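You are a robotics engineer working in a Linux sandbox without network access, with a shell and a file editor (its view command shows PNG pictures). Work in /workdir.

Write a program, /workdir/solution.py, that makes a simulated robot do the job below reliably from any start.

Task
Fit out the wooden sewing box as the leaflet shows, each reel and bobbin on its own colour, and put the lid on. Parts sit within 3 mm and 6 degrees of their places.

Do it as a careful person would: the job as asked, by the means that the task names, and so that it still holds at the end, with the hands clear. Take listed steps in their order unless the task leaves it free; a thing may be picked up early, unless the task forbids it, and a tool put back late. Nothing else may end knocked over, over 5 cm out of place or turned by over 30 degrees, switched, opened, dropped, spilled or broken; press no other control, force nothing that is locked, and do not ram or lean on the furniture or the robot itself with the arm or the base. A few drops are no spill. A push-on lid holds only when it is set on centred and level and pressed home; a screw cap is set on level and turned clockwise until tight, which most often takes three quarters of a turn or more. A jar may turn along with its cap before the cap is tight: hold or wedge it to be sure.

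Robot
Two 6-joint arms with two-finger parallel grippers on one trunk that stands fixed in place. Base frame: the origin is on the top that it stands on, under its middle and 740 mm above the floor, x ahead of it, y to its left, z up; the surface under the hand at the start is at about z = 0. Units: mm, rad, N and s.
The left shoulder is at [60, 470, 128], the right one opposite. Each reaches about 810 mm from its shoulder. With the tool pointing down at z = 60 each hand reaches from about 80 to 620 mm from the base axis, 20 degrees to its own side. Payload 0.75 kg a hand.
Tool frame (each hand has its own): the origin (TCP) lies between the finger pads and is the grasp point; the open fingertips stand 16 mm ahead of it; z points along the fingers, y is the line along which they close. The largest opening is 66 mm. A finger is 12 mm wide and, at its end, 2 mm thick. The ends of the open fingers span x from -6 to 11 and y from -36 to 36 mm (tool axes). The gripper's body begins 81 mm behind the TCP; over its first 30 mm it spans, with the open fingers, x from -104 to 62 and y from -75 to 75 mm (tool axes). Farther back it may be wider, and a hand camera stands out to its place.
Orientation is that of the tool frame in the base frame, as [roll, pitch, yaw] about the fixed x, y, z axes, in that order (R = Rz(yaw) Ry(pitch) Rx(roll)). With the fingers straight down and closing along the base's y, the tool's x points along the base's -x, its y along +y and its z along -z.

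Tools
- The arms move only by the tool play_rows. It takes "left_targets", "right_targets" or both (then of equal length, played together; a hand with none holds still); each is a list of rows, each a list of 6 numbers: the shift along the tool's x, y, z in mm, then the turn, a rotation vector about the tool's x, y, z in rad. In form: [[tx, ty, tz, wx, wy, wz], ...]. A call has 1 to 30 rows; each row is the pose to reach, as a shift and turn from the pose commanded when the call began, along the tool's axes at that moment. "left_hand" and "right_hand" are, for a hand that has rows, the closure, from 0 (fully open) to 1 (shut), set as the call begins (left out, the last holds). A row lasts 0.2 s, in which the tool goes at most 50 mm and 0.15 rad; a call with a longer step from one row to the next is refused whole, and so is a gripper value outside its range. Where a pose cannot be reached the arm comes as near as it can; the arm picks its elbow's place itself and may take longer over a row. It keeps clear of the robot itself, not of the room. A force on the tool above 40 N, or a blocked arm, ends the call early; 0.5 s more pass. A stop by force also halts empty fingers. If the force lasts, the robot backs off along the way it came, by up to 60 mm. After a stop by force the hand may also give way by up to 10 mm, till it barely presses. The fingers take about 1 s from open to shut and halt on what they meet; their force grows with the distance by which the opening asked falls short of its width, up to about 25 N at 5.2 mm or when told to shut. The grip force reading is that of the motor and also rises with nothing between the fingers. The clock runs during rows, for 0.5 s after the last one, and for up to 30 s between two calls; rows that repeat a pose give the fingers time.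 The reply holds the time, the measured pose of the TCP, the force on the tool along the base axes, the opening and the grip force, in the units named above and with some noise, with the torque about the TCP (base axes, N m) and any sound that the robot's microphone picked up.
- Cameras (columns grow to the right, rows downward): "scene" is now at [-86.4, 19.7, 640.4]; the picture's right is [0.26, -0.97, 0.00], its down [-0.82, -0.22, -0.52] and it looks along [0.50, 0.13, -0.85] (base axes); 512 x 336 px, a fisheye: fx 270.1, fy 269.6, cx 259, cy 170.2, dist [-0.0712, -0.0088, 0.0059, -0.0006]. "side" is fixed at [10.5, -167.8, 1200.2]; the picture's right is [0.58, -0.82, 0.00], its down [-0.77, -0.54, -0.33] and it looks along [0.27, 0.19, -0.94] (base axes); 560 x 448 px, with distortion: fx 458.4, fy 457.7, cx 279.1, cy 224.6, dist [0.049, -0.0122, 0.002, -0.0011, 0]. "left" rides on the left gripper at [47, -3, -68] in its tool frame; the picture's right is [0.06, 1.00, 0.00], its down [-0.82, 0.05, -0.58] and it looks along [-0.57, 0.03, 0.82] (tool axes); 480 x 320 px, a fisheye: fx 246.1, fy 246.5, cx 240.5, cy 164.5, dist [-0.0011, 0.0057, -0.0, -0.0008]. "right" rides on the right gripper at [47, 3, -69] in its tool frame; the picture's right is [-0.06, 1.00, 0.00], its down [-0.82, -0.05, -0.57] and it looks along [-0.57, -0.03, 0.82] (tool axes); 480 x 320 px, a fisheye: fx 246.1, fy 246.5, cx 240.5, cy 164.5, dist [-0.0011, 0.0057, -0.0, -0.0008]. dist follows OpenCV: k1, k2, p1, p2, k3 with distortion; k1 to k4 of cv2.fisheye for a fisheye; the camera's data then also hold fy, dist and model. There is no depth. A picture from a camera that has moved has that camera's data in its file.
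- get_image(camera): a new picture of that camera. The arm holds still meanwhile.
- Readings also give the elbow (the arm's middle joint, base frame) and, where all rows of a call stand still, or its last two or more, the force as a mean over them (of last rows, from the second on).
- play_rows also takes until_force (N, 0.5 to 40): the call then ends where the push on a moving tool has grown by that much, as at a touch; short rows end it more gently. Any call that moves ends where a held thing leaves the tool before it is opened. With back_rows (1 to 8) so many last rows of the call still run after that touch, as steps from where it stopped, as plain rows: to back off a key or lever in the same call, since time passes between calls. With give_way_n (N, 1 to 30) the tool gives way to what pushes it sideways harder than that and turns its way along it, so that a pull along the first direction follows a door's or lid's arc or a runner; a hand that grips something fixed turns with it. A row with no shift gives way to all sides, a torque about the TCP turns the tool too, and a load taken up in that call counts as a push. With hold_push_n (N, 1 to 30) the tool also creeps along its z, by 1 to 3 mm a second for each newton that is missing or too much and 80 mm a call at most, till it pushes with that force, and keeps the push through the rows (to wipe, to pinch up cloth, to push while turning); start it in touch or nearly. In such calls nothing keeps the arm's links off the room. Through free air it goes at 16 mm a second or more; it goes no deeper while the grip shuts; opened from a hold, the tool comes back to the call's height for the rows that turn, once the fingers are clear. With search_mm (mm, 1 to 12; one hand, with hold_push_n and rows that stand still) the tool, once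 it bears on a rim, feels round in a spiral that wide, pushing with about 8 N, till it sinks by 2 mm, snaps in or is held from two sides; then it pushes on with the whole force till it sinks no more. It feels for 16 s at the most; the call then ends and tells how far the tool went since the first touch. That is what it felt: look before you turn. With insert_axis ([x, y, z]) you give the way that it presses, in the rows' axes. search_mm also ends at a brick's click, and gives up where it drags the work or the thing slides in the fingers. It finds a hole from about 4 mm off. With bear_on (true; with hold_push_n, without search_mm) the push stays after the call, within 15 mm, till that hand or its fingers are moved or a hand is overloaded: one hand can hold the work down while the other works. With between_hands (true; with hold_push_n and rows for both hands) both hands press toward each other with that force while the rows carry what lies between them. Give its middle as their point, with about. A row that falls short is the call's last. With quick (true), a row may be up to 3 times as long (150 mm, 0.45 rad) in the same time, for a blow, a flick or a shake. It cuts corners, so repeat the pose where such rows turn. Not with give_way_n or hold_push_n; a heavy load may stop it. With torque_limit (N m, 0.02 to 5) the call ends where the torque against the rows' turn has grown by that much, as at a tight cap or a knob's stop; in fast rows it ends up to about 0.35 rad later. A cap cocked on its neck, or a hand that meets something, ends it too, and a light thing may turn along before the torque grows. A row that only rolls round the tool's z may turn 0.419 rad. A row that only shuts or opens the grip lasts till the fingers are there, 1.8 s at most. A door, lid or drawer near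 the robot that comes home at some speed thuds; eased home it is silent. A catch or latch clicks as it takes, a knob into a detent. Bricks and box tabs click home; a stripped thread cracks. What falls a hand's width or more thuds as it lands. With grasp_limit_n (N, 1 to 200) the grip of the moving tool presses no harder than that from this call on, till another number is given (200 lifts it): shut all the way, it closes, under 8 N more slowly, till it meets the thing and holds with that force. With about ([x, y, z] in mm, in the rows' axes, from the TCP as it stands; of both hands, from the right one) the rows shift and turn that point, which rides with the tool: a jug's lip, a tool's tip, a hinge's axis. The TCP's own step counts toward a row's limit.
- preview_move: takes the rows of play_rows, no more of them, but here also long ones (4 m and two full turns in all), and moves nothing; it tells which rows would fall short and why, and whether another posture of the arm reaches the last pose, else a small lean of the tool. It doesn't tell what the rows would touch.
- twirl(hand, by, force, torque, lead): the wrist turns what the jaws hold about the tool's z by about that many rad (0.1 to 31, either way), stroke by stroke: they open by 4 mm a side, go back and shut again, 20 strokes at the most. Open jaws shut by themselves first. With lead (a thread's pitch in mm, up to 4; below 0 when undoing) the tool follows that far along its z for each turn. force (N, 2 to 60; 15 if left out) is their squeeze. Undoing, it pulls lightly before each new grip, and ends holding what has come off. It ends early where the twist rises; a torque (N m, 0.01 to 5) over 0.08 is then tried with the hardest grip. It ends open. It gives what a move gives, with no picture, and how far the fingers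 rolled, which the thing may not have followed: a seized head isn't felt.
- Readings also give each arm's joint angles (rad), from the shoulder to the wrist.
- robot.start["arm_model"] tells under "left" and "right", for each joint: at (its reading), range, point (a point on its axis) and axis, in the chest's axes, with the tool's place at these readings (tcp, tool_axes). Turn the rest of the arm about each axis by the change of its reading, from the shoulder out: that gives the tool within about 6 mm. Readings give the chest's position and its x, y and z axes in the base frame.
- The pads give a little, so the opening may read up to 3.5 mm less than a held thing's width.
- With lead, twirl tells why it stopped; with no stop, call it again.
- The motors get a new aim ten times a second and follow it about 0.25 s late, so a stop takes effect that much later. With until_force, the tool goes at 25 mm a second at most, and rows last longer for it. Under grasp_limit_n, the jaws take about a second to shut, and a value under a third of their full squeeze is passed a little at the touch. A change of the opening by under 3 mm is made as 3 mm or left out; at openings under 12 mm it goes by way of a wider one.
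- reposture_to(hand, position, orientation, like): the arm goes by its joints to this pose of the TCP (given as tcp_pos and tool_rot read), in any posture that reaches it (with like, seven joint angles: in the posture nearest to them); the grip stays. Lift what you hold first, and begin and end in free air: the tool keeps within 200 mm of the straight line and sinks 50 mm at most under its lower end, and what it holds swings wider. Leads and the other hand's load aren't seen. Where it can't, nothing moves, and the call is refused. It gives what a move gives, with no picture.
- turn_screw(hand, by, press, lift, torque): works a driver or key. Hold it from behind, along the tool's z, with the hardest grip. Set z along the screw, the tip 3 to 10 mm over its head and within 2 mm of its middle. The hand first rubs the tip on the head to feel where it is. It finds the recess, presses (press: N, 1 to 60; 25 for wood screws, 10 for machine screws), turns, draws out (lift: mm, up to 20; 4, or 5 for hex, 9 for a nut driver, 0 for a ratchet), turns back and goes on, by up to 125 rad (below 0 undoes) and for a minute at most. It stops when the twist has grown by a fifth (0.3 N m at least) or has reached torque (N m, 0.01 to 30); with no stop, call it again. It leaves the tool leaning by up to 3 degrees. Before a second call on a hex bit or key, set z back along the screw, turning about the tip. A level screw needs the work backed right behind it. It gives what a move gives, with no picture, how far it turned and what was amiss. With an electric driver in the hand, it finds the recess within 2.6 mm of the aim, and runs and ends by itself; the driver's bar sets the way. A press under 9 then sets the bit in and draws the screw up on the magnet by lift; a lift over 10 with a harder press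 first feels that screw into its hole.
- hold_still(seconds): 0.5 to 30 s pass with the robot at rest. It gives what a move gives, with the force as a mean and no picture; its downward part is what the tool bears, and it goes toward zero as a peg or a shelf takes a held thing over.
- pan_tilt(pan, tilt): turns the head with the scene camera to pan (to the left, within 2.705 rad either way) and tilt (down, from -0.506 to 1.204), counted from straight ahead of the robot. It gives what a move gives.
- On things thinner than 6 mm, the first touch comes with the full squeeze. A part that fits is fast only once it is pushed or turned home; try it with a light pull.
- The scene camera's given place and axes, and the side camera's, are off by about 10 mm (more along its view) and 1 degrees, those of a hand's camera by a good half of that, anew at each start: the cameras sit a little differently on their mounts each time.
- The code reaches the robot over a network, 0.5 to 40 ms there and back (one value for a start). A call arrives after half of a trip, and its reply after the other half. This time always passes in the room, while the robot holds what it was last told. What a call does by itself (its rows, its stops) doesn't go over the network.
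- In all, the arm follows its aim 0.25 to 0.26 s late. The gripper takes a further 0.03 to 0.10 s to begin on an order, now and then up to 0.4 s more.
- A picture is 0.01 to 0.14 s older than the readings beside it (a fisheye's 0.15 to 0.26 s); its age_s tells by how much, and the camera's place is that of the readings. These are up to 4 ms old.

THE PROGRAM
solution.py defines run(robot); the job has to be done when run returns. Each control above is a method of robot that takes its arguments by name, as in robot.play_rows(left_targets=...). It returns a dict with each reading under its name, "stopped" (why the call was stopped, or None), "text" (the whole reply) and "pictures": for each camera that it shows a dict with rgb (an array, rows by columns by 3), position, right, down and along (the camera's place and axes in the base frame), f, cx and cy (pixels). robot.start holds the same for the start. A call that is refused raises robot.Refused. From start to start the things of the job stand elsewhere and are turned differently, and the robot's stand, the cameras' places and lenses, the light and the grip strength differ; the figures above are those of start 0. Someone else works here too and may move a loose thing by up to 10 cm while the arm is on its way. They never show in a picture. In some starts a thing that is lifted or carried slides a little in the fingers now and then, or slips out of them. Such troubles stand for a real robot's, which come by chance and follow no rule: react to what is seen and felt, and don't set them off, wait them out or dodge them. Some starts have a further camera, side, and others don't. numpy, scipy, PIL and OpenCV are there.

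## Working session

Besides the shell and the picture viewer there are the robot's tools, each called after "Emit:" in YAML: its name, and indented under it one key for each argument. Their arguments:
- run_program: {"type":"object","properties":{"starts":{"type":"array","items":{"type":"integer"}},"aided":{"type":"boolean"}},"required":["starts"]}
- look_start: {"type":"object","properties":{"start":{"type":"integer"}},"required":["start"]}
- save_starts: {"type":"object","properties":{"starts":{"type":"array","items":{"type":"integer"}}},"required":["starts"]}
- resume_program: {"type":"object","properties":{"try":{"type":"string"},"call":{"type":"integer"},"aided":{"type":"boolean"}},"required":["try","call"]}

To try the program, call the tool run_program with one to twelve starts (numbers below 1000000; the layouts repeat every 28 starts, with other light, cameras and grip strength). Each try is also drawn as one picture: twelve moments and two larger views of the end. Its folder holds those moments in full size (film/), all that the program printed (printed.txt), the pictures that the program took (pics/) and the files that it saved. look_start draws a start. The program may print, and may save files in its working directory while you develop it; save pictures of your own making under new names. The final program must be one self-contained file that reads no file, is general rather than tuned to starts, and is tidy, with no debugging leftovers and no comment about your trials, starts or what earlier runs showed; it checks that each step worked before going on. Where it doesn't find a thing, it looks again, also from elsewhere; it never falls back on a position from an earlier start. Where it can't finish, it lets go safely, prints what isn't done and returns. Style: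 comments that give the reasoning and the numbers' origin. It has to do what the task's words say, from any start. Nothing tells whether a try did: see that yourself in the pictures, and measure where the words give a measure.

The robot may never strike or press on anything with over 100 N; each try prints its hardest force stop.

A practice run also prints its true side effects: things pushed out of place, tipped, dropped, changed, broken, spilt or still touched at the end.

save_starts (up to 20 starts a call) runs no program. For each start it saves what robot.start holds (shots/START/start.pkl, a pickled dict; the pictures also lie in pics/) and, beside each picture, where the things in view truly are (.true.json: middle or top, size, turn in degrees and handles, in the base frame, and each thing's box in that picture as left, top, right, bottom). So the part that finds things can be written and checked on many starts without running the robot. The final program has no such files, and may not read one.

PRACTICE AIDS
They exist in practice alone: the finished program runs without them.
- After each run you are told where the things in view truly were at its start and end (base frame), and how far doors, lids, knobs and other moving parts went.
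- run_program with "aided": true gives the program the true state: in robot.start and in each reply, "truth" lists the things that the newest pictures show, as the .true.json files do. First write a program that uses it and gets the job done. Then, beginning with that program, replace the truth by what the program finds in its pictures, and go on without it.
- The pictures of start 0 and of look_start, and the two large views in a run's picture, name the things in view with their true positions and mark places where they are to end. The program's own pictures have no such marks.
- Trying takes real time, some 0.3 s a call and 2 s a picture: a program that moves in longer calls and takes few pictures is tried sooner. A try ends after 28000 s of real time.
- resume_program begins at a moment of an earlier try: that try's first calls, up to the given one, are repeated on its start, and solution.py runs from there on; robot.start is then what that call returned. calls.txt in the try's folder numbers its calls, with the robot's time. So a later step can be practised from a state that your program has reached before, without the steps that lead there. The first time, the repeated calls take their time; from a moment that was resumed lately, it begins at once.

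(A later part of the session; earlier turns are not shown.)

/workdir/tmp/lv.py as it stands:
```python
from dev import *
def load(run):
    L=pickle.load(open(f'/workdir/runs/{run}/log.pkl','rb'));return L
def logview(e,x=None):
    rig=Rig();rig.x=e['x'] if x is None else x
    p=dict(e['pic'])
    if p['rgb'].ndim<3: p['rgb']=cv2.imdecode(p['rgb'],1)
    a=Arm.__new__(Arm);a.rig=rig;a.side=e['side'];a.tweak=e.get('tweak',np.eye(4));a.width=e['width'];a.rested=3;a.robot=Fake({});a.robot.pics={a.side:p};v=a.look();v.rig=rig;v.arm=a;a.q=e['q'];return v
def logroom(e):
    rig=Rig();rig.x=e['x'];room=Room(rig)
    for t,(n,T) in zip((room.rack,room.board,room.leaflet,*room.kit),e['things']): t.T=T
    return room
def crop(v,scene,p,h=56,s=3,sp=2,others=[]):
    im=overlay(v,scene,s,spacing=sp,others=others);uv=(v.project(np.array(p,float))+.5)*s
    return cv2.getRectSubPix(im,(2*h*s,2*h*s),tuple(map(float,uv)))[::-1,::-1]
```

Emit:
run_program:
  starts: [0,4,8,9,12,17,5,7]
  aided: true

```text
start 0: the program ran to its end; ended at 970 s after 968 calls; force stops 0; side effects: none; picture: runs/026_start0/film.png
truly, at the start (base frame, mm): wooden sewing box middle [238.0, 85.0, 34.0], turned -5.0 degrees; long divider middle [296.0, -140.0, 30.0], turned -13.0 degrees; short divider middle [303.0, -109.0, 30.0], turned -13.0 degrees; short divider middle [310.0, -78.0, 30.0], turned -13.0 degrees; red cotton reel middle [151.0, 360.0, 22.0], turned -7.0 degrees; red plastic bobbin middle [354.0, 265.0, 21.0], turned -90.0 degrees; blue cotton reel middle [444.0, 389.0, 30.0], turned 32.0 degrees; blue plastic bobbin middle [354.0, 445.0, 21.0], turned -90.0 degrees; green cotton reel middle [229.0, 552.0, 22.0], turned -65.0 degrees; green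 plastic bobbin middle [354.0, 385.0, 21.0], turned -90.0 degrees; yellow cotton reel middle [560.0, 431.0, 22.0], turned 176.0 degrees; yellow plastic bobbin middle [354.0, 325.0, 21.0], turned -90.0 degrees; pincushion middle [282.0, 443.0, 26.0], turned -90.0 degrees; round tape measure middle [471.0, -34.0, 11.0], turned 32.0 degrees; silver thimble middle [292.0, 556.0, 11.0], turned -156.0 degrees; needle case middle [440.0, 257.0, 33.0], turned 51.0 degrees
truly, at the end (base frame, mm): wooden sewing box middle [238.0, 85.0, 34.0], turned -6.0 degrees; long divider middle [238.0, 84.0, 32.0], turned 174.0 degrees; short divider middle [195.0, 89.0, 32.0], turned -96.0 degrees; short divider middle [282.0, 80.0, 32.0], turned -95.0 degrees; red cotton reel middle [136.0, 139.0, 32.0], turned 8.0 degrees; red plastic bobbin middle [226.0, 149.0, 44.0], turned -140.0 degrees; blue cotton reel middle [350.0, 117.0, 32.0], turned 28.0 degrees; blue plastic bobbin middle [259.0, 107.0, 44.0], turned -84.0 degrees; green cotton reel middle [310.0, 121.0, 32.0], turned -26.0 degrees; green plastic bobbin middle [222.0, 111.0, 44.0], turned -63.0 degrees; yellow cotton reel middle [175.0, 135.0, 32.0], turned -13.0 degrees; yellow plastic bobbin middle [264.0, 146.0, 44.0], turned -154.0 degrees; pincushion middle [146.0, 48.0, 28.0], turned 159.0 degrees; round tape measure middle [322.0, 33.0, 21.0], turned -62.0 degrees; silver thimble middle [215.0, 42.0, 41.0], turned -42.0 degrees; needle case middle [254.0, 38.0, 35.0], turned 74.0 degrees
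The box is fitted out and its lid is on.
cpu 62 pictures 173

start 4: the program ran to its end; ended at 582 s after 522 calls; force stops 0; side effects: none; picture: runs/026_start4/film.png
truly, at the start (base frame, mm): wooden sewing box middle [278.0, 44.0, 34.0], turned -95.0 degrees; long divider middle [274.0, -207.0, 30.0], turned -5.0 degrees; short divider middle [277.0, -175.0, 30.0], turned -5.0 degrees; short divider middle [279.0, -143.0, 30.0], turned -5.0 degrees; red cotton reel middle [115.0, 329.0, 22.0], turned -142.0 degrees; red plastic bobbin middle [304.0, 265.0, 21.0], turned -90.0 degrees; blue cotton reel middle [371.0, 232.0, 30.0], turned 73.0 degrees; blue plastic bobbin middle [304.0, 445.0, 21.0], turned -90.0 degrees; green cotton reel middle [195.0, 427.0, 30.0], turned 60.0 degrees; green plastic bobbin middle [304.0, 385.0, 21.0], turned -90.0 degrees; yellow cotton reel middle [291.0, 579.0, 22.0], turned 10.0 degrees; yellow plastic bobbin middle [304.0, 325.0, 21.0], turned -90.0 degrees; pincushion middle [500.0, 316.0, 18.0], turned 139.0 degrees; round tape measure middle [507.0, 483.0, 11.0], turned -140.0 degrees; silver thimble middle [483.0, 410.0, 11.0], turned -72.0 degrees; needle case middle [250.0, 296.0, 33.0], turned -147.0 degrees
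truly, at the end (base frame, mm): wooden sewing box middle [460.0, -223.0, 34.0], turned -37.0 degrees; long divider middle [205.0, -36.0, 22.0], turned 3.0 degrees; short divider middle [370.0, -355.0, 30.0], turned -27.0 degrees; short divider middle [385.0, -327.0, 30.0], turned -27.0 degrees; red cotton reel middle [115.0, 329.0, 22.0], turned -142.0 degrees; red plastic bobbin middle [304.0, 265.0, 21.0], turned -90.0 degrees; blue cotton reel middle [371.0, 232.0, 30.0], turned 73.0 degrees; blue plastic bobbin middle [304.0, 445.0, 21.0], turned -90.0 degrees; green cotton reel middle [195.0, 427.0, 30.0], turned 60.0 degrees; green plastic bobbin middle [304.0, 385.0, 21.0], turned -90.0 degrees; yellow cotton reel middle [291.0, 579.0, 22.0], turned 10.0 degrees; yellow plastic bobbin middle [304.0, 325.0, 21.0], turned -90.0 degrees; pincushion middle [503.0, 329.0, 18.0], turned 130.0 degrees; round tape measure middle [507.0, 483.0, 11.0], turned -140.0 degrees; silver thimble middle [483.0, 410.0, 11.0], turned -72.0 degrees; needle case middle [250.0, 296.0, 33.0], turned -147.0 degrees
the pose is out of reach
the long divider would not go in
the box is not where it should be
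the box is not where it should be
the long divider is not to be found
Not done: long divider, short divider, short divider, yellow reel, green reel, blue reel, red reel, yellow bobbin, green bobbin, blue bobbin, red bobbin, tape measure, needle case, thimble, pincushion, lid
cpu 56 pictures 133

start 8: the program ran to its end; ended at 1026 s after 1030 calls; force stops 0; side effects: none; picture: runs/026_start8/film.png
truly, at the start (base frame, mm): wooden sewing box middle [229.0, 61.0, 34.0], turned 170.0 degrees; long divider middle [330.0, -205.0, 30.0], turned -12.0 degrees; short divider middle [336.0, -173.0, 30.0], turned -12.0 degrees; short divider middle [343.0, -142.0, 30.0], turned -12.0 degrees; red cotton reel middle [429.0, -24.0, 22.0], turned -79.0 degrees; red plastic bobbin middle [354.0, 265.0, 21.0], turned -90.0 degrees; blue cotton reel middle [577.0, 361.0, 22.0], turned -70.0 degrees; blue plastic bobbin middle [354.0, 445.0, 21.0], turned -90.0 degrees; green cotton reel middle [518.0, 453.0, 22.0], turned -104.0 degrees; green plastic bobbin middle [354.0, 385.0, 21.0], turned -90.0 degrees; yellow cotton reel middle [445.0, 446.0, 30.0], turned -56.0 degrees; yellow plastic bobbin middle [354.0, 325.0, 21.0], turned -90.0 degrees; pincushion middle [273.0, 479.0, 26.0], turned 14.0 degrees; round tape measure middle [258.0, 255.0, 19.0], turned 41.0 degrees; silver thimble middle [167.0, 274.0, 11.0], turned 107.0 degrees; needle case middle [453.0, 106.0, 25.0], turned 26.0 degrees
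truly, at the end (base frame, mm): wooden sewing box middle [229.0, 61.0, 34.0], turned 170.0 degrees; long divider middle [229.0, 61.0, 32.0], turned -10.0 degrees; short divider middle [272.0, 53.0, 32.0], turned 80.0 degrees; short divider middle [186.0, 68.0, 32.0], turned -100.0 degrees; red cotton reel middle [328.0, -1.0, 32.0], turned -152.0 degrees; red plastic bobbin middle [236.0, -4.0, 44.0], turned -105.0 degrees; blue cotton reel middle [115.0, 36.0, 32.0], turned 147.0 degrees; blue plastic bobbin middle [206.0, 40.0, 44.0], turned -60.0 degrees; green cotton reel middle [155.0, 30.0, 32.0], turned 72.0 degrees; green plastic bobbin middle [243.0, 32.0, 44.0], turned -89.0 degrees; yellow cotton reel middle [288.0, 6.0, 32.0], turned -66.0 degrees; yellow plastic bobbin middle [200.0, 2.0, 44.0], turned 175.0 degrees; pincushion middle [325.0, 89.0, 28.0], turned 19.0 degrees; round tape measure middle [149.0, 119.0, 21.0], turned -59.0 degrees; silver thimble middle [257.0, 101.0, 41.0], turned 157.0 degrees; needle case middle [217.0, 107.0, 35.0], turned -83.0 degrees
the fingers missed the blue reel
the blue reel is not to be found
The box is fitted out and its lid is on.
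cpu 65 pictures 183

start 9: the program ran to its end; ended at 1045 s after 1035 calls; force stops 0; side effects: none; picture: runs/026_start9/film.png
truly, at the start (base frame, mm): wooden sewing box middle [241.0, 6.0, 34.0], turned 32.0 degrees; long divider middle [230.0, -263.0, 30.0], turned -12.0 degrees; short divider middle [237.0, -231.0, 30.0], turned -12.0 degrees; short divider middle [243.0, -200.0, 30.0], turned -12.0 degrees; red cotton reel middle [444.0, 360.0, 22.0], turned -31.0 degrees; red plastic bobbin middle [304.0, 215.0, 21.0], turned -90.0 degrees; blue cotton reel middle [128.0, 265.0, 22.0], turned 119.0 degrees; blue plastic bobbin middle [304.0, 395.0, 21.0], turned -90.0 degrees; green cotton reel middle [289.0, 544.0, 22.0], turned -10.0 degrees; green plastic bobbin middle [304.0, 335.0, 21.0], turned -90.0 degrees; yellow cotton reel middle [478.0, 260.0, 22.0], turned -167.0 degrees; yellow plastic bobbin middle [304.0, 275.0, 21.0], turned -90.0 degrees; pincushion middle [224.0, 408.0, 26.0], turned -147.0 degrees; round tape measure middle [198.0, 219.0, 19.0], turned -113.0 degrees; silver thimble middle [390.0, 319.0, 19.0], turned -170.0 degrees; needle case middle [339.0, 525.0, 25.0], turned -2.0 degrees
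truly, at the end (base frame, mm): wooden sewing box middle [242.0, 9.0, 34.0], turned 33.0 degrees; long divider middle [242.0, 9.0, 32.0], turned 33.0 degrees; short divider middle [205.0, -15.0, 32.0], turned 123.0 degrees; short divider middle [279.0, 33.0, 32.0], turned 123.0 degrees; red cotton reel middle [128.0, -12.0, 32.0], turned -173.0 degrees; red plastic bobbin middle [192.0, 52.0, 44.0], turned -71.0 degrees; blue cotton reel middle [309.0, 105.0, 32.0], turned -49.0 degrees; blue plastic bobbin middle [245.0, 41.0, 44.0], turned -143.0 degrees; green cotton reel middle [276.0, 83.0, 32.0], turned 72.0 degrees; green plastic bobbin middle [212.0, 20.0, 44.0], turned -48.0 degrees; yellow cotton reel middle [161.0, 10.0, 32.0], turned 69.0 degrees; yellow plastic bobbin middle [224.0, 72.0, 44.0], turned -103.0 degrees; pincushion middle [192.0, -76.0, 28.0], turned -148.0 degrees; round tape measure middle [340.0, 20.0, 21.0], turned -67.0 degrees; silver thimble middle [249.0, -40.0, 41.0], turned 87.0 degrees; needle case middle [282.0, -17.0, 35.0], turned -91.0 degrees
stopped in row 6 (left hand): the arm was blocked (upper arm on something outside); the commanded pose is now the measured one
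stopped in row 1 (left hand): the arm was blocked (upper arm on something outside); the commanded pose is now the measured one
The box is fitted out and its lid is on.
cpu 65 pictures 187

start 12: the program ran to its end; ended at 1090 s after 1004 calls; force stops 0; side effects: none; picture: runs/026_start12/film.png
truly, at the start (base frame, mm): wooden sewing box middle [378.0, 55.0, 34.0], turned -80.0 degrees; long divider middle [252.0, -209.0, 30.0], turned 2.0 degrees; short divider middle [251.0, -177.0, 30.0], turned 2.0 degrees; short divider middle [250.0, -145.0, 30.0], turned 2.0 degrees; red cotton reel middle [136.0, 296.0, 22.0], turned -18.0 degrees; red plastic bobbin middle [354.0, 265.0, 21.0], turned -90.0 degrees; blue cotton reel middle [477.0, 286.0, 22.0], turned -166.0 degrees; blue plastic bobbin middle [354.0, 445.0, 21.0], turned -90.0 degrees; green cotton reel middle [312.0, 388.0, 30.0], turned -17.0 degrees; green plastic bobbin middle [354.0, 385.0, 21.0], turned -90.0 degrees; yellow cotton reel middle [568.0, 481.0, 22.0], turned 117.0 degrees; yellow plastic bobbin middle [354.0, 325.0, 21.0], turned -90.0 degrees; pincushion middle [518.0, 360.0, 18.0], turned 150.0 degrees; round tape measure middle [135.0, 171.0, 11.0], turned 57.0 degrees; silver thimble middle [229.0, 25.0, 11.0], turned 106.0 degrees; needle case middle [203.0, 486.0, 25.0], turned -54.0 degrees
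truly, at the end (base frame, mm): wooden sewing box middle [378.0, 54.0, 34.0], turned -80.0 degrees; long divider middle [378.0, 54.0, 32.0], turned -80.0 degrees; short divider middle [371.0, 97.0, 32.0], turned 10.0 degrees; short divider middle [385.0, 11.0, 32.0], turned -170.0 degrees; red cotton reel middle [403.0, 169.0, 32.0], turned 38.0 degrees; red plastic bobbin middle [436.0, 84.0, 44.0], turned -137.0 degrees; blue cotton reel middle [439.0, -44.0, 32.0], turned 159.0 degrees; blue plastic bobbin middle [406.0, 40.0, 44.0], turned -16.0 degrees; green cotton reel middle [433.0, -4.0, 32.0], turned -66.0 degrees; green plastic bobbin middle [400.0, 77.0, 44.0], turned 176.0 degrees; yellow cotton reel middle [410.0, 129.0, 32.0], turned 10.0 degrees; yellow plastic bobbin middle [443.0, 47.0, 44.0], turned -78.0 degrees; pincushion middle [322.0, 132.0, 28.0], turned -169.0 degrees; round tape measure middle [350.0, -40.0, 21.0], turned 82.0 degrees; silver thimble middle [332.0, 66.0, 41.0], turned 11.0 degrees; needle case middle [338.0, 27.0, 35.0], turned -103.0 degrees
The box is fitted out and its lid is on.
cpu 70 pictures 199

start 17: the program ran to its end; ended at 682 s after 741 calls; force stops 0; side effects: none; picture: runs/026_start17/film.png
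truly, at the start (base frame, mm): wooden sewing box middle [228.0, 48.0, 34.0], turned 26.0 degrees; long divider middle [351.0, -204.0, 30.0], turned 5.0 degrees; short divider middle [348.0, -172.0, 30.0], turned 5.0 degrees; short divider middle [345.0, -140.0, 30.0], turned 5.0 degrees; red cotton reel middle [442.0, 432.0, 30.0], turned 75.0 degrees; red plastic bobbin middle [354.0, 265.0, 21.0], turned -90.0 degrees; blue cotton reel middle [484.0, 208.0, 22.0], turned -159.0 degrees; blue plastic bobbin middle [354.0, 445.0, 21.0], turned -90.0 degrees; green cotton reel middle [167.0, 378.0, 22.0], turned 106.0 degrees; green plastic bobbin middle [354.0, 385.0, 21.0], turned -90.0 degrees; yellow cotton reel middle [241.0, 584.0, 22.0], turned -43.0 degrees; yellow plastic bobbin middle [354.0, 325.0, 21.0], turned -90.0 degrees; pincushion middle [532.0, 294.0, 18.0], turned -86.0 degrees; round tape measure middle [418.0, 561.0, 11.0], turned -169.0 degrees; silver thimble middle [584.0, 439.0, 11.0], turned -68.0 degrees; needle case middle [243.0, 317.0, 33.0], turned -31.0 degrees
truly, at the end (base frame, mm): wooden sewing box middle [237.0, 22.0, 34.0], turned 21.0 degrees; long divider middle [237.0, 21.0, 32.0], turned -159.0 degrees; short divider middle [196.0, 6.0, 32.0], turned 111.0 degrees; short divider middle [278.0, 37.0, 32.0], turned -69.0 degrees; red cotton reel middle [442.0, 432.0, 30.0], turned 75.0 degrees; red plastic bobbin middle [354.0, 265.0, 21.0], turned -90.0 degrees; blue cotton reel middle [484.0, 208.0, 22.0], turned -159.0 degrees; blue plastic bobbin middle [354.0, 445.0, 21.0], turned -90.0 degrees; green cotton reel middle [167.0, 378.0, 22.0], turned 106.0 degrees; green plastic bobbin middle [354.0, 385.0, 21.0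], turned -90.0 degrees; yellow cotton reel middle [241.0, 584.0, 22.0], turned -43.0 degrees; yellow plastic bobbin middle [354.0, 325.0, 21.0], turned -90.0 degrees; pincushion middle [532.0, 294.0, 18.0], turned -86.0 degrees; round tape measure middle [418.0, 561.0, 11.0], turned -169.0 degrees; silver thimble middle [584.0, 439.0, 11.0], turned -68.0 degrees; needle case middle [243.0, 317.0, 33.0], turned -31.0 degrees
the pose is out of reach
the arm was held back
the short divider is not to be found
the short divider is not to be found
the short divider is not to be found
Not done: short divider, yellow reel, green reel, blue reel, red reel, yellow bobbin, green bobbin, blue bobbin, red bobbin, tape measure, needle case, thimble, pincushion, lid
cpu 54 pictures 129

start 5: the program ran to its end; ended at 207 s after 117 calls; force stops 0; side effects: none; picture: runs/026_start5/film.png
truly, at the start (base frame, mm): wooden sewing box middle [272.0, 1.0, 34.0], turned -92.0 degrees; long divider middle [358.0, -277.0, 30.0], turned -4.0 degrees; short divider middle [360.0, -245.0, 30.0], turned -4.0 degrees; short divider middle [362.0, -213.0, 30.0], turned -4.0 degrees; red cotton reel middle [257.0, 378.0, 30.0], turned 80.0 degrees; red plastic bobbin middle [304.0, 215.0, 21.0], turned -90.0 degrees; blue cotton reel middle [166.0, 380.0, 14.0], turned -85.0 degrees; blue plastic bobbin middle [304.0, 395.0, 21.0], turned -90.0 degrees; green cotton reel middle [68.0, 127.0, 22.0], turned -22.0 degrees; green plastic bobbin middle [304.0, 335.0, 21.0], turned -90.0 degrees; yellow cotton reel middle [420.0, 100.0, 22.0], turned -133.0 degrees; yellow plastic bobbin middle [304.0, 275.0, 21.0], turned -90.0 degrees; pincushion middle [524.0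, 360.0, 18.0], turned 108.0 degrees; round tape measure middle [357.0, 462.0, 11.0], turned 52.0 degrees; silver thimble middle [448.0, 294.0, 11.0], turned -7.0 degrees; needle case middle [216.0, 330.0, 33.0], turned -32.0 degrees
truly, at the end (base frame, mm): wooden sewing box middle [272.0, 1.0, 34.0], turned -92.0 degrees; long divider middle [354.0, -278.0, 42.0], turned -5.0 degrees; short divider middle [359.0, -246.0, 30.0], turned -4.0 degrees; short divider middle [362.0, -215.0, 30.0], turned -4.0 degrees; red cotton reel middle [257.0, 378.0, 30.0], turned 80.0 degrees; red plastic bobbin middle [304.0, 215.0, 21.0], turned -90.0 degrees; blue cotton reel middle [166.0, 380.0, 14.0], turned -85.0 degrees; blue plastic bobbin middle [304.0, 395.0, 21.0], turned -90.0 degrees; green cotton reel middle [68.0, 127.0, 22.0], turned -22.0 degrees; green plastic bobbin middle [304.0, 335.0, 21.0], turned -90.0 degrees; yellow cotton reel middle [420.0, 100.0, 22.0], turned -133.0 degrees; yellow plastic bobbin middle [304.0, 275.0, 21.0], turned -90.0 degrees; pincushion middle [524.0, 360.0, 18.0], turned 108.0 degrees; round tape measure middle [357.0, 462.0, 11.0], turned 52.0 degrees; silver thimble middle [448.0, 294.0, 11.0], turned -7.0 degrees; needle case middle [216.0, 330.0, 33.0], turned -32.0 degrees
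stopped in row 5 (right hand): the held thing left the tool; the commanded pose is now the measured one
the long divider is not to be found
the long divider is not to be found
the long divider is not to be found
the long divider is not to be found
Not done: long divider, short divider, short divider, yellow reel, green reel, blue reel, red reel, yellow bobbin, green bobbin, blue bobbin, red bobbin, tape measure, needle case, thimble, pincushion, lid
cpu 26 pictures 33

start 7: the program ran to its end; ended at 1714 s after 1366 calls; force stops 0; side effects: none; picture: runs/026_start7/film.png
truly, at the start (base frame, mm): wooden sewing box middle [192.0, -8.0, 34.0], turned -84.0 degrees; long divider middle [416.0, -251.0, 30.0], turned -4.0 degrees; short divider middle [419.0, -219.0, 30.0], turned -4.0 degrees; short divider middle [421.0, -187.0, 30.0], turned -4.0 degrees; red cotton reel middle [145.0, 175.0, 22.0], turned -58.0 degrees; red plastic bobbin middle [359.0, 208.0, 21.0], turned -90.0 degrees; blue cotton reel middle [329.0, 441.0, 22.0], turned -29.0 degrees; blue plastic bobbin middle [357.0, 388.0, 21.0], turned -90.0 degrees; green cotton reel middle [144.0, 327.0, 22.0], turned -166.0 degrees; green plastic bobbin middle [358.0, 328.0, 21.0], turned -90.0 degrees; yellow cotton reel middle [436.0, 14.0, 22.0], turned 79.0 degrees; yellow plastic bobbin middle [358.0, 268.0, 21.0], turned -90.0 degrees; pincushion middle [527.0, 354.0, 18.0], turned -169.0 degrees; round tape measure middle [286.0, 212.0, 19.0], turned -90.0 degrees; silver thimble middle [456.0, 62.0, 11.0], turned -109.0 degrees; needle case middle [212.0, 299.0, 9.0], turned -84.0 degrees
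truly, at the end (base frame, mm): wooden sewing box middle [192.0, -9.0, 34.0], turned -84.0 degrees; long divider middle [192.0, -9.0, 32.0], turned 96.0 degrees; short divider middle [187.0, 34.0, 32.0], turned -174.0 degrees; short divider middle [196.0, -53.0, 32.0], turned -174.0 degrees; red cotton reel middle [224.0, 103.0, 32.0], turned -23.0 degrees; red plastic bobbin middle [253.0, 16.0, 44.0], turned -59.0 degrees; blue cotton reel middle [247.0, -112.0, 32.0], turned -116.0 degrees; blue plastic bobbin middle [219.0, -25.0, 44.0], turned -119.0 degrees; green cotton reel middle [243.0, -72.0, 32.0], turned -53.0 degrees; green plastic bobbin middle [215.0, 12.0, 44.0], turned 16.0 degrees; yellow cotton reel middle [229.0, 63.0, 32.0], turned 39.0 degrees; yellow plastic bobbin middle [256.0, -22.0, 44.0], turned -51.0 degrees; pincushion middle [137.0, 74.0, 28.0], turned -13.0 degrees; round tape measure middle [157.0, -102.0, 21.0], turned -171.0 degrees; silver thimble middle [146.0, 6.0, 41.0], turned -29.0 degrees; needle case middle [150.0, -34.0, 35.0], turned -56.0 degrees
stopped in row 6 (left hand): the arm was blocked (upper arm on something outside); the commanded pose is now the measured one
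the blue reel is not to be found
the blue reel is not to be found
the blue reel is not to be found
the blue reel is not to be found
the blue reel is not to be found
the blue bobbin is not to be found
stopped in row 5 (left hand): the arm was blocked (upper arm on something outside); the commanded pose is now the measured one
The box is fitted out and its lid is on.
cpu 130 pictures 292
```

```bash
cd /workdir; cat tmp/pl1.txt; grep -v "^ *[0-9]* \(check\|large\|sweep\|found\|calibrate\)" runs/026_start4/notes.txt | cut -c1-170 | head -150
```

```text
1 r3/-8/e1.3 r4/-32/e1.7>h> r3/-8/e1.1 l1/0/e1.5 l1/-16/e1.1 l2/-24/e1.1 l0/0/e1.6 l4/0/e1.0 l3/0/e1.3 l3/0/e1.1 l3/0/e1.2 l15/-16/e1.1 l0/0/e1.4 l1/0/e1.6 l20/0/e2.5>t>l14/0/e1.8 r2/-24/e1.2 12
2 r6/0/e1.2 r5/-40/e2.0>h> r3/-16/e1.3 l0/0/e1.3 l1/-8/e1.2 l2/-16/e1.2 l1/0/e1.2 l3/0/e1.1 l3/0/e1.3 l3/0/e1.3 l3/0/e1.1 l14/-16/e1.5 l0/-8/e1.7 l1/0/e1.7 l18/-8/e2.5>t>l12/-16/e1.6 r1/-16/e1.1 18
3 r3/0/e1.5 r4/-8/e1.1 r1/0/e1.5 l0/0/e1.3 l4/-32/e1.2 l4/-32/e1.1 l1/0/e1.5 l6/-16/e1.1 l3/0/e1.1 l5/0/e0.9 l4/0/e1.0 l19/-16/e0.7 l1/-16/e1.3 NONE l20/-32/e2.2>t>l12/-16/e1.4 r0/-8/e1.3 22
5 r3/0/e1.5 r7/-8/e1.0 r1/0/e1.5 l0/0/e1.4 l6/-32/e1.3 l12/-82/e1.7>t>l9/-46/e0.9>t>r0/0/e1.6 l0/0/e1.6 l5/0/e0.8 l3/0/e1.2 l4/0/e1.0 l4/0/e1.1 l15/-16/e0.9 l1/-16/e1.4 l2/-8/e1.6 l14/-16/e1.5 r0/-8/e1.3 15
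6 r3/0/e1.6 r5/0/e1.0 r1/0/e1.5 l0/0/e1.4 l7/-24/e0.9>t>r0/0/e1.5 l4/-24/e0.9 l0/0/e1.6 l6/-8/e0.9 l3/0/e1.2 l4/0/e0.9 l4/0/e1.1 l16/-16/e0.8 l2/-16/e1.4 l3/-8/e1.5 l13/-16/e1.5 r0/-8/e1.4 14
7 r4/-16/e1.9 r7/-16/e1.1 r3/-16/e1.6 l1/-8/e1.7 l3/-16/e1.2 l3/-24/e1.1 l1/-16/e2.0 l4/0/e1.1 l5/0/e1.4 l5/-16/e1.4 l3/0/e1.3 l22/0/e1.3>t>r16/-16/e1.7 l22/46/e1.0>t>l4/-32/e1.3 r8/-32/e1.9 l17/-16/e1.6 r1/-16/e1.4 24
10 r3/0/e1.5 r2/-16/e1.2 r1/0/e1.3 l9/0/e1.8>t>r3/-16/e1.4 l13/-52/e2.3>t>r3/-24/e1.4 l6/-32/e1.0 l7/-32/e0.9 l7/-24/e0.9 l6/-16/e1.0 l6/-16/e1.0 l8/-24/e1.0 l20/0/e1.8>t>l14/-16/e1.0 l12/-52/e2.2>t>l0/0/e1.2 l1/0/e1.1 l19/-8/e0.8 r0/-8/e1.3 25
11 r4/-16/e1.8 r2/-8/e1.3 r4/-24/e1.3>h> l13/-46/e1.1>t>r4/-24/e1.8 l3/-24/e2.2 l4/-16/e2.2 l7/-32/e1.5 l8/-24/e1.5 l6/-16/e1.5 l6/-16/e1.5 l8/-24/e1.5 l14/-16/e1.8 l0/0/e1.5 l1/0/e1.3 l15/-16/e1.3 r2/-16/e1.2 12
13 r4/-8/e1.1 r9/-24/e1.9 r1/-8/e1.4 l3/-24/e1.6 l1/0/e1.4 l0/0/e1.3 l4/-24/e1.8 l3/0/e1.7 l5/8/e1.6 l3/0/e1.5 l4/0/e1.7 l19/-8/e2.0>t>l13/-16/e1.3 l1/-8/e1.1 l3/-16/e1.2 l30/-32/e1.6 r1/-16/e1.2 12
14 r3/0/e1.3 r5/-32/e1.7>h> r1/-8/e1.2 l0/0/e1.7 l1/-8/e1.1 l12/-46/e1.3>t>r1/-16/e1.6 l0/0/e1.8 l3/0/e1.2 l3/0/e1.5 l3/0/e1.3 l3/0/e1.4 l19/-8/e1.1>t>l13/-16/e1.2 l1/-16/e1.6 l2/0/e1.6 l18/0/e0.9>t>l12/-16/e1.7 r1/-16/e1.2 21
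15 r3/-8/e1.3 r4/-40/e1.8>h> r2/-8/e1.2 l0/-8/e1.5 l2/-16/e1.0 l8/-66/e2.4>t>l12/-46/e1.9>t>r2/-16/e1.4 NONE l5/-8/e1.0 l3/0/e1.2 l4/0/e1.0 l4/0/e1.1 l14/-16/e0.9 l0/0/e1.2 l1/0/e1.4 l14/0/e1.7 r2/-16/e1.1 14
16 r4/-8/e1.1 r1/-8/e1.4 r2/-16/e1.3 l1/0/e1.6 l0/0/e1.2 l1/-8/e1.1 l1/-16/e1.6 l3/0/e1.4 l3/0/e1.4 l3/0/e1.3 l3/0/e1.5 l20/0/e2.4>t>l13/-16/e1.0 l14/-52/e2.1>t>l1/-16/e1.2 l2/0/e1.0 l12/-16/e1.3 r1/-16/e1.3 13
17 r9/-16/e1.1 r3/-16/e1.5 r2/-16/e1.1 l3/-24/e1.8 l1/0/e1.8 l1/0/e1.7 l5/-32/e1.8 l3/0/e1.8 l5/-16/e1.9 l3/0/e1.7 l6/0/e1.8 l13/-16/e1.6 l0/0/e1.3 l2/-8/e1.3 l17/-16/e1.5 r1/-16/e1.2 6
18 r3/0/e1.6 r5/-8/e1.1 r1/0/e1.5 l0/0/e1.4 l3/-24/e1.1 l4/-32/e1.1 l8/-32/e1.1 l6/-16/e1.1 l3/0/e1.1 l5/0/e0.9 l4/0/e1.0 l21/-16/e0.9>t>r15/-16/e1.5 l1/-16/e1.3 l7/-24/e1.8 l20/-32/e1.9>t>l13/-16/e1.4 r0/-8/e1.3 12
19 r3/-8/e1.3 r4/-32/e1.7>h> r1/-8/e1.2 l15/-52/e2.4>t>l0/0/e1.5 l2/-24/e1.3 l2/-24/e1.1 l0/0/e1.7 l4/0/e1.0 l3/0/e1.3 l3/0/e1.1 l3/0/e1.2 l13/-16/e1.0 NONE l1/0/e1.5 l13/-16/e1.6 r1/-16/e1.1 11
20 r3/-8/e1.7 r1/0/e1.4 r7/-8/e1.0 l6/-16/e1.3 l2/-16/e1.9 l3/-8/e2.0 l6/-24/e1.2 l7/-24/e1.3 l6/-16/e1.2 l6/0/e1.4 l7/-24/e1.3 l13/-16/e1.6 l0/0/e1.3 l1/-8/e1.3 l14/-16/e1.0 r1/-8/e1.3 7
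21 r8/-8/e1.1 r5/-24/e1.1 r5/-16/e1.4 l1/-8/e1.2 l2/-16/e1.3 l4/-24/e1.3 l1/-8/e1.1 l5/0/e1.1 l3/0/e1.3 l4/0/e1.4 l4/0/e1.1 l16/-16/e1.6 l0/-8/e1.7 l16/-66/e2.4>t>l16/46/e2.8>t>l1/0/e1.7 l18/0/e2.5>t>l12/-16/e1.5 r1/-16/e1.2 14
22 r3/-8/e1.3 r1/0/e1.4 r1/0/e1.3 l0/0/e1.3 l2/-16/e1.0 l3/-24/e1.1 l16/46/e1.6>t>l1/-8/e1.4 l4/0/e1.0 l4/0/e1.0 l5/-8/e1.1 l3/0/e1.2 r24/-52/e2.6>t>r13/-16/e1.2 l2/-24/e1.1 l6/-8/e0.7 l13/-16/e1.0 r0/-8/e1.3 12
23 r4/-16/e1.7 r8/24/e1.6>h> r3/-16/e1.3 l0/0/e1.7 l1/-8/e1.2 NONE l0/0/e1.9 l3/0/e1.3 l3/0/e1.6 l4/0/e1.4 l3/0/e1.5 l16/-16/e1.3 l3/-24/e1.7 l5/-8/e1.8 l13/-16/e1.8 r2/-16/e1.2 9
24 r4/-8/e1.5 r2/0/e1.2 r4/-24/e1.6>h> l5/-8/e1.4 l11/-52/e1.0>t>l1/-16/e2.1 l1/-8/e2.2 l5/-24/e1.5 l7/-16/e1.6 l6/-16/e1.5 l5/0/e1.7 l7/-24/e1.6 l13/-16/e1.8 l0/0/e1.6 l1/0/e1.4 l20/8/e2.3>t>l13/-16/e1.4 r2/-16/e1.1 14
25 r6/-16/e1.1 r2/-16/e1.2 r4/-8/e1.2 l2/-16/e1.1 l2/-16/e1.2 l4/-24/e1.3 l2/-16/e1.0 l5/0/e1.1 l3/0/e1.1 l4/0/e1.3 l5/0/e0.9 l15/-16/e1.5 l0/0/e1.6 l1/0/e1.5 l12/-16/e1.2 r1/-8/e1.1 7
26 r3/0/e1.4 r4/-32/e1.7>h> r1/0/e1.3 l0/0/e1.3 l13/40/e1.3>t>l2/-24/e1.1 l13/-46/e1.9>t>l4/-24/e0.9 l0/0/e1.5 l6/-16/e1.1 l3/0/e1.1 l5/0/e0.9 l4/0/e1.0 l25/-24/e2.0>t>l14/-16/e0.9 l0/-8/e1.3 l1/0/e1.4 l22/-40/e2.1>t>l14/0/e1.7 r1/-16/e1.3 21
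27 r3/0/e1.5 r1/0/e1.3 r10/-16/e0.9 l2/-16/e1.3 l0/0/e1.6 l1/-8/e1.9 l3/-24/e1.1 l4/0/e1.5 l4/0/e1.2 l3/0/e1.4 l6/0/e1.3 l13/-16/e1.5 l0/-8/e1.3 l1/-8/e1.1 l14/-16/e0.9 r0/-8/e1.2 7
  1 mount 0.97
  2 mount 1.00
  2 box 0.88
  2 rack 0.83
  2 lid 0.89
  2 wall 0 687.00
  2 wall 1 654.00
 17 == long divider right seat 2.94 [ 279.7 -203.8    8. ] 0.00
 18 refit long divider 123 0.54 [-0.3 -0.2 -0. ]
 19 refit long divider 78 0.91 [ 0.4 -1.2  0.4]
 19 grasp [-0.  -0.3  0. ] 2.80
 20 load 146 0.96 0.93 [ 0.3  0.8 -0.   0.1 -0.1 -0.4] w 2.80
 20 spin 0.01 [0.]
 21 load 133 0.74 0.76 [ 0.1 -0.1  0.1 -0.1 -0.1  0.1] w 2.80
 24 load 155 0.60 0.71 [ 4.1 -0.1 -6.1  0.4  0.   0.1] w 2.80
 24 arrive [(783, (0.85))]
 26 load 249 0.75 0.71 [ 0.1 -0.1 -0.1  0.  -0.   0. ] w 2.80
 26 off [-1.4 -0.6 65. ] [-0.1  0.1  0.1] [4.2 7.6 0.8]
 28 load 245 0.71 0.70 [-0.1 -0.1 -0.1 -0.   0.1  0. ] w 2.80
 28 off [ 0.   0.6 62.7] [ 0.2  0.4 -0. ] [0.7 2.5 1.5]
 30 load 251 0.68 0.72 [-0.1  0.  -0.  -0.1 -0.   0. ] w 2.80
 30 off [-0.6 -1.  62.9] [-0.2 -0.   0. ] [0.6 1.  1.5]
 32 load 286 0.60 0.61 [-0.   0.2 -0.1 -0.1 -0.4 -0.1] w 2.80
 32 off [ 0.  -0.2 47.8] [-0.   0.5  0.2] [0.5 1.2 3.7]
 32 off [ 0.  -0.2 47.8] [-0.   0.5  0.2] [0.5 1.2 3.7]
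 34 load 350 0.49 0.71 [ -5.2   0.3 -15.8  -0.2 -10.8   0. ] w 2.80
 34 off [-7.6  1.2 37.8] [ 0.3 12.2 -0.3] [-0.9 -1.3 22.3]
 36 load 178 0.50 0.63 [ 2.8 -0.1  2.7 -0.2  0.9  0.1] w 2.80
 36 off [ 2.6  0.7 60.3] [-0.2 -1.  -0.2] [-2.2 -3.6 -0.5]
 38 load 229 0.30 0.56 [-3.6 -0.1 -9.8  0.2 -8.   0. ] w 2.80
 38 off [-3.2  0.7 47.6] [-0.2  7.3 -0. ] [ 2.4  3.5 -0.9]
 40 load 187 0.35 0.47 [-0.2 -0.  -2.3  0.1 -3.1 -0.1] w 2.80
 40 off [ 1.9 -0.4 54.9] [-0.1  2.2  0.1] [-6.1 -9.9 -3.4]
 42 load 221 0.32 0.50 [ 0.2  0.1 -6.3  0.3 -4.5 -0. ] w 2.80
 42 off [-2.3  1.3 52.8] [0.3 4.7 0.1] [2.5 5.3 3.3]
 42 TROUBLE the pose is out of reach
 42 spin inf [1.]
 43 load 49 0.43 0.53 [-0.7 -0.1 -1.1  0.1 -0.5 -0. ] w 2.80
 46 load 63 0.44 0.47 [-0.1 -0.   0.   0.  -0.   0. ] w 2.80
 46 arrive [(738, (0.86))]
 48 load 65 0.35 0.49 [-1.1 -0.  -1.8  0.1 -2.8 -0.1] w 2.80
 48 off [ 4.1 -0.2 63.7] [-0.  -3.1  0.4] [0.2 2.1 4. ]
 50 load 120 0.38 0.62 [-1.  -0.5 -8.9  1.1 -6.2  0.3] w 2.80
 50 off [ 4.5 -0.2 51.2] [-1.3 -6.3  0.3] [ 4.7 10.8 -0.4]
 52 load 56 0.34 0.51 [-2.2 -0.1 -0.6 -0.6 -0.1 -0. ] w 2.80
 52 off [ 2.3  0.3 61. ] [ 0.4 -0.2 -0.3] [-0.5  0.4  4. ]
 54 load 127 0.39 0.50 [ 0.7 -0.3 -2.8  0.6 -1.3  0.3] w 2.80
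 54 off [-0.9 -1.9 48.2] [-0.6 -1.4  0. ] [2.6 0.3 2.7]
 56 load 62 0.42 0.54 [-0.4 -0.1  3.  -0.6  2.  -0. ] w 2.80
 56 off [-0.9  0.2 57.4] [ 0.3  1.8 -0.5] [ 4.4  9.  -0.2]
 58 load 65 0.49 0.49 [ 0.1  0.1  0.   0.1  0.1 -0. ] w 2.80
 58 off [-0.5 -1.6 59.6] [0.3 1.5 0. ] [ 0.6  3.3 -1.2]
 60 load 63 0.49 0.49 [-0.   0.  -0.1  0.1  0.1 -0.1] w 2.80
 60 off [-0.2 -1.8 61.8] [-0.1  0.1  0. ] [1.7 2.4 2.7]
 62 load 125 0.42 0.52 [ 0.3 -0.1 -0.2 -0.   0.   0.1] w 2.80
 62 off [ 3.1 -0.5 47.3] [-0.2  0.2 -0. ] [-3.  -0.5  0.5]
 62 off [ 3.1 -0.5 47.3] [-0.2  0.2 -0. ] [-3.  -0.5  0.5]
 64 load 153 0.44 0.64 [ 4.1 -0.5 -0.7  0.9 -1.6  0.4] w 2.80
 64 off [-0.4 -0.6  7.8] [-0.8 -1.1  0.2] [ 2.  -2.1 11.3]
 66 load 155 0.52 0.62 [ 0.4 -0.  -1.7  0.8 -1.2  0.2] w 2.80
 66 off [ 0.4 -1.1  8.6] [-0.7 -0.8  0. ] [ 2.5  5.3 -2.5]
 68 load 150 0.55 0.61 [ 0.1 -0.1 -0.4 -0.2 -0.4  0.2] w 3.10
 68 off [-0.5 -0.9  8.3] [-0.1 -0.3  0. ] [ 1.9  5.9 -0.1]
 70 load 148 0.53 0.62 [ 0.  -0.1 -0.3 -0.2 -0.5  0. ] w 3.10
 70 off [-0.5 -0.5  8.8] [ 0.2 -0.3 -0.2] [-3.5 -5.3 -1.5]
 72 load 126 0.32 0.54 [-5.2 -0.1 10.9  0.1  9.6 -0.1] w 2.80
 72 off [ 1.9 -1.3 31.1] [-0.9  7.6  0.8] [ 5.  11.7 -8.2]
 74 load 127 0.34 0.60 [  2.2   0.7 -16.    0.7 -14.6  -0.6] w 2.80
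 74 off [ 8.9 -0.  54.8] [-0.6 -7.9  0.3] [  0.1  -0.3 -10.5]
 76 load 181 0.59 0.48 [-0.1  0.4  0.3  0.   0.1 -0.2] w 2.80
 76 off [ 2.6 -0.2 52.9] [-0.4 -1.3  0.2] [ 3.3  7.6 -5.9]
 78 load 132 0.23 0.48 [ 2.  -0.5 -6.3 -0.1 -9.9  0. ] w 2.80
 78 off [ 4.4 -1.2 55.3] [ -0.5 -10.   -0.8] [-3.4 -3.8 -8. ]
 80 load 120 0.25 0.41 [ 0.3 -0.1 -0.2 -0.2  0.1 -0. ] w 2.80
 80 off [ 3.9 -0.6 51.6] [-0.8 -1.3 -0.3] [ 4.9  9.1 -7.6]
 82 load 93 0.31 0.52 [-2.   0.  -0.7 -0.3  1.1 -0. ] w 2.80
 82 off [ 1.5 -1.4 53.7] [-0.   1.1 -0.2] [-0.4 -0.7 -5.7]
 84 load 76 0.24 0.45 [-0.6 -0.   5.  -0.4  4.2 -0.1] w 2.80
 84 off [-2.2 -0.9 56.3] [-0.1  4.   0.1] [ 4.2  7.1 -3.9]
 86 load 79 0.33 0.43 [ 0.  -0.1  0.1 -0.2 -0.   0. ] w 2.80
 86 off [ 0.6 -2.  57.9] [ 0.3  1.8 -0.2] [-4.7 -6.6 -6.3]
 88 load 86 0.31 0.46 [-0.8  0.   3.2 -0.2  3.8 -0. ] w 2.80
 88 off [ 0.1 -0.8 55.8] [-0.3  3.  -0.2] [ 2.4  6.2 -5.7]
 90 load 68 0.44 0.61 [-1.6  0.   3.4  0.1  1.  -0.1] w 2.80
 90 off [-0.7  0.4 56. ] [0.2 2.9 0. ] [-3.9 -6.9 -7. ]
 92 load 90 0.27 0.45 [-0.1  0.1  0.1  0.2 -0.1 -0.1] w 2.80
 92 off [ 2.4 -1.3 57.1] [-0.4 -1.2  0.2] [ 4.8  9.8 -3.9]
 94 load 83 0.45 0.49 [ 0.1  0.   0.1 -0.  -0.1  0. ] w 2.80
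 94 off [-0.5 -0.3 53.3] [ 0.1  0.3 -0.1] [-0.9 -0.8 -2.1]
 94 TROUBLE the long divider would not go in
 94 spin 0.85 [0.9]
 95 load 49 0.49 0.53 [-0.  -0.1 -0.  -0.1  0.  -0. ] w 2.80
 98 load 111 0.29 0.51 [-0.6  0.1 11.8 -1.5  9.9 -0.2] w 2.80
 98 arrive []
 98 box 0.60
 99 spin 0.26 [0.3]
100 load 44 0.41 0.56 [ 0.8  0.1  3.3  1.1  1.7 -0.1] w 2.80
103 load 79 0.34 0.44 [-0.1  0.1 -0.   0.1  0.  -0.1] w 2.80
103 arrive []
103 box 0.68
104 spin 0.23 [0.2]
105 load 48 0.33 0.61 [ 2.5  0.  -0.5 -1.7  2.5  0.3] w 2.80
108 load 142 0.73 0.74 [-0.2  0.   0.3 -0.  -0.4 -0. ] w 2.80
108 arrive []
108 box 0.68
109 TROUBLE the box is not where it should be
109 spin 0.29 [0.3]
110 load 46 0.54 0.58 [-0.2  0.1 -0.2  0.2  0.1 -0.1] w 2.80
113 load 69 0.46 0.49 [-0.3  0.1  0.   0.1  0.2 -0.1] w 2.80
113 arrive []
113 box 0.68
114 spin 0.28 [0.3]
115 load 43 0.58 0.57 [-0.2  0.1 -0.1  0.   0.1 -0. ] w 2.80
118 load 81 0.40 0.39 [-0.2  0.1 -0.   0.1  0.2 -0.1] w 2.80
118 arrive []
118 box 0.68
119 spin 0.27 [0.3]
120 load 45 0.51 0.57 [-0.1  0.  -0.1 -0.   0.  -0. ] w 2.80
123 load 86 0.33 0.49 [-0.4 -0.  16.5 -1.4 11.6  0.1] w 2.80
123 arrive []
123 box 0.68
124 TROUBLE the box is not where it should be
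124 spin 2.22 [2.2]
125 load 167 0.27 0.82 [ 3.8 -2.9 -1.4 -0.7  2.9  2.4] w 3.10
126 == long divider right seat 2.84 [200. -40.   0.] 0.00
127 refit long divider 54 0.19 [-0.3  3.4  0.1]
127 rack 0.43
133 TROUBLE the long divider is not to be found
```

View /workdir/runs/026_start4/film.png

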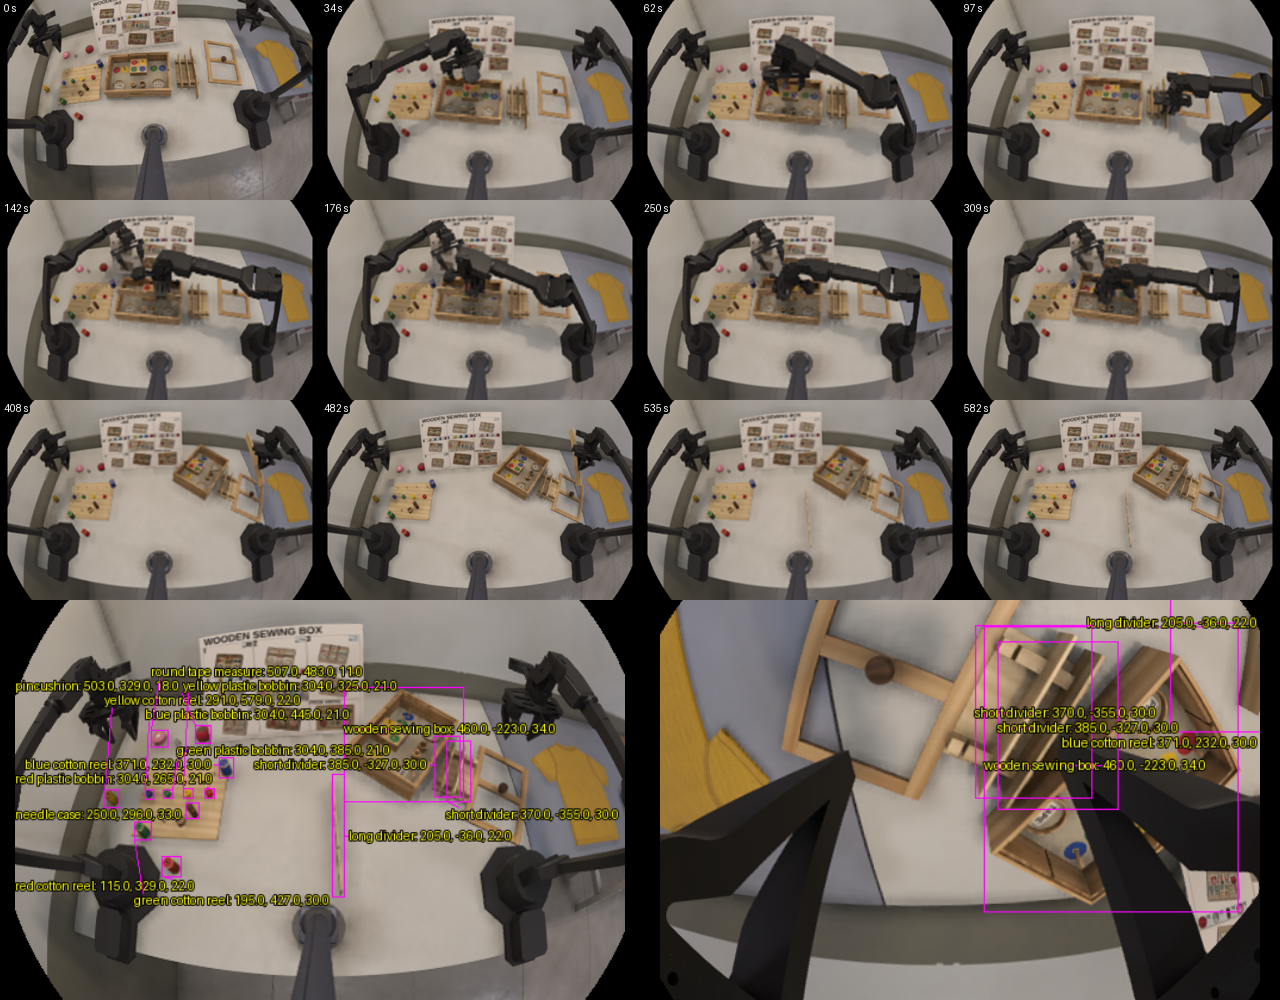

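```bash
cd /workdir; cat tmp/n1.py; ./py tmp/n1.py 026_start4 19 20 23 24 29 30 31 32 33
```

```text
exec(open('tmp/lv.py').read())
L=load(sys.argv[1])['log'];ims=[]
for i in map(int,sys.argv[2:]):
    e=L[i-1];n=L[i];v=logview(dict(e,tweak=n['tweak']),n['x']);room=logroom(n);th=[t for t in room.kit if t.name==(e['held'] or n['held'] or e['tag'])][0]
    tool=v.T@inv(v.rig.mount(e['side']));T=tool@n['hold']
    print(i,e['q'].round(2).tolist(),round(lean(tool@pose(R=rot((np.pi,0,0))))/DEG))
    im=overlay(v,[(th.shape,T)],3,spacing=3);uv=(v.project(T[:3,3])+.5)*3
    ims.append(cv2.getRectSubPix(im,(480,480),tuple(map(float,uv)))[::-1,::-1])
while len(ims)%3: ims.append(ims[0]*0)
save('tmp/o.png',np.vstack([np.hstack(ims[i:i+3]) for i in range(0,len(ims),3)]))
19 [1.05, -0.0, 2.17, 0.02, 0.97, 1.19] 0
20 [1.05, -0.12, 2.05, 0.03, 1.2, 1.18] 0
23 [1.12, 0.54, 1.14, 0.03, 1.46, -0.32] 0
24 [-0.57, 0.68, 1.03, -0.71, 1.77, 2.0] 45
29 [1.12, 0.54, 1.17, 0.04, 1.43, -0.32] 1
30 [-0.57, 0.68, 1.03, -0.71, 1.77, 2.0] 45
31 [1.12, 0.55, 1.21, 0.04, 1.38, -0.32] 1
32 [-0.57, 0.68, 1.03, -0.71, 1.77, 2.0] 45
33 [1.12, 0.57, 1.27, 0.04, 1.28, -0.31] 1
```

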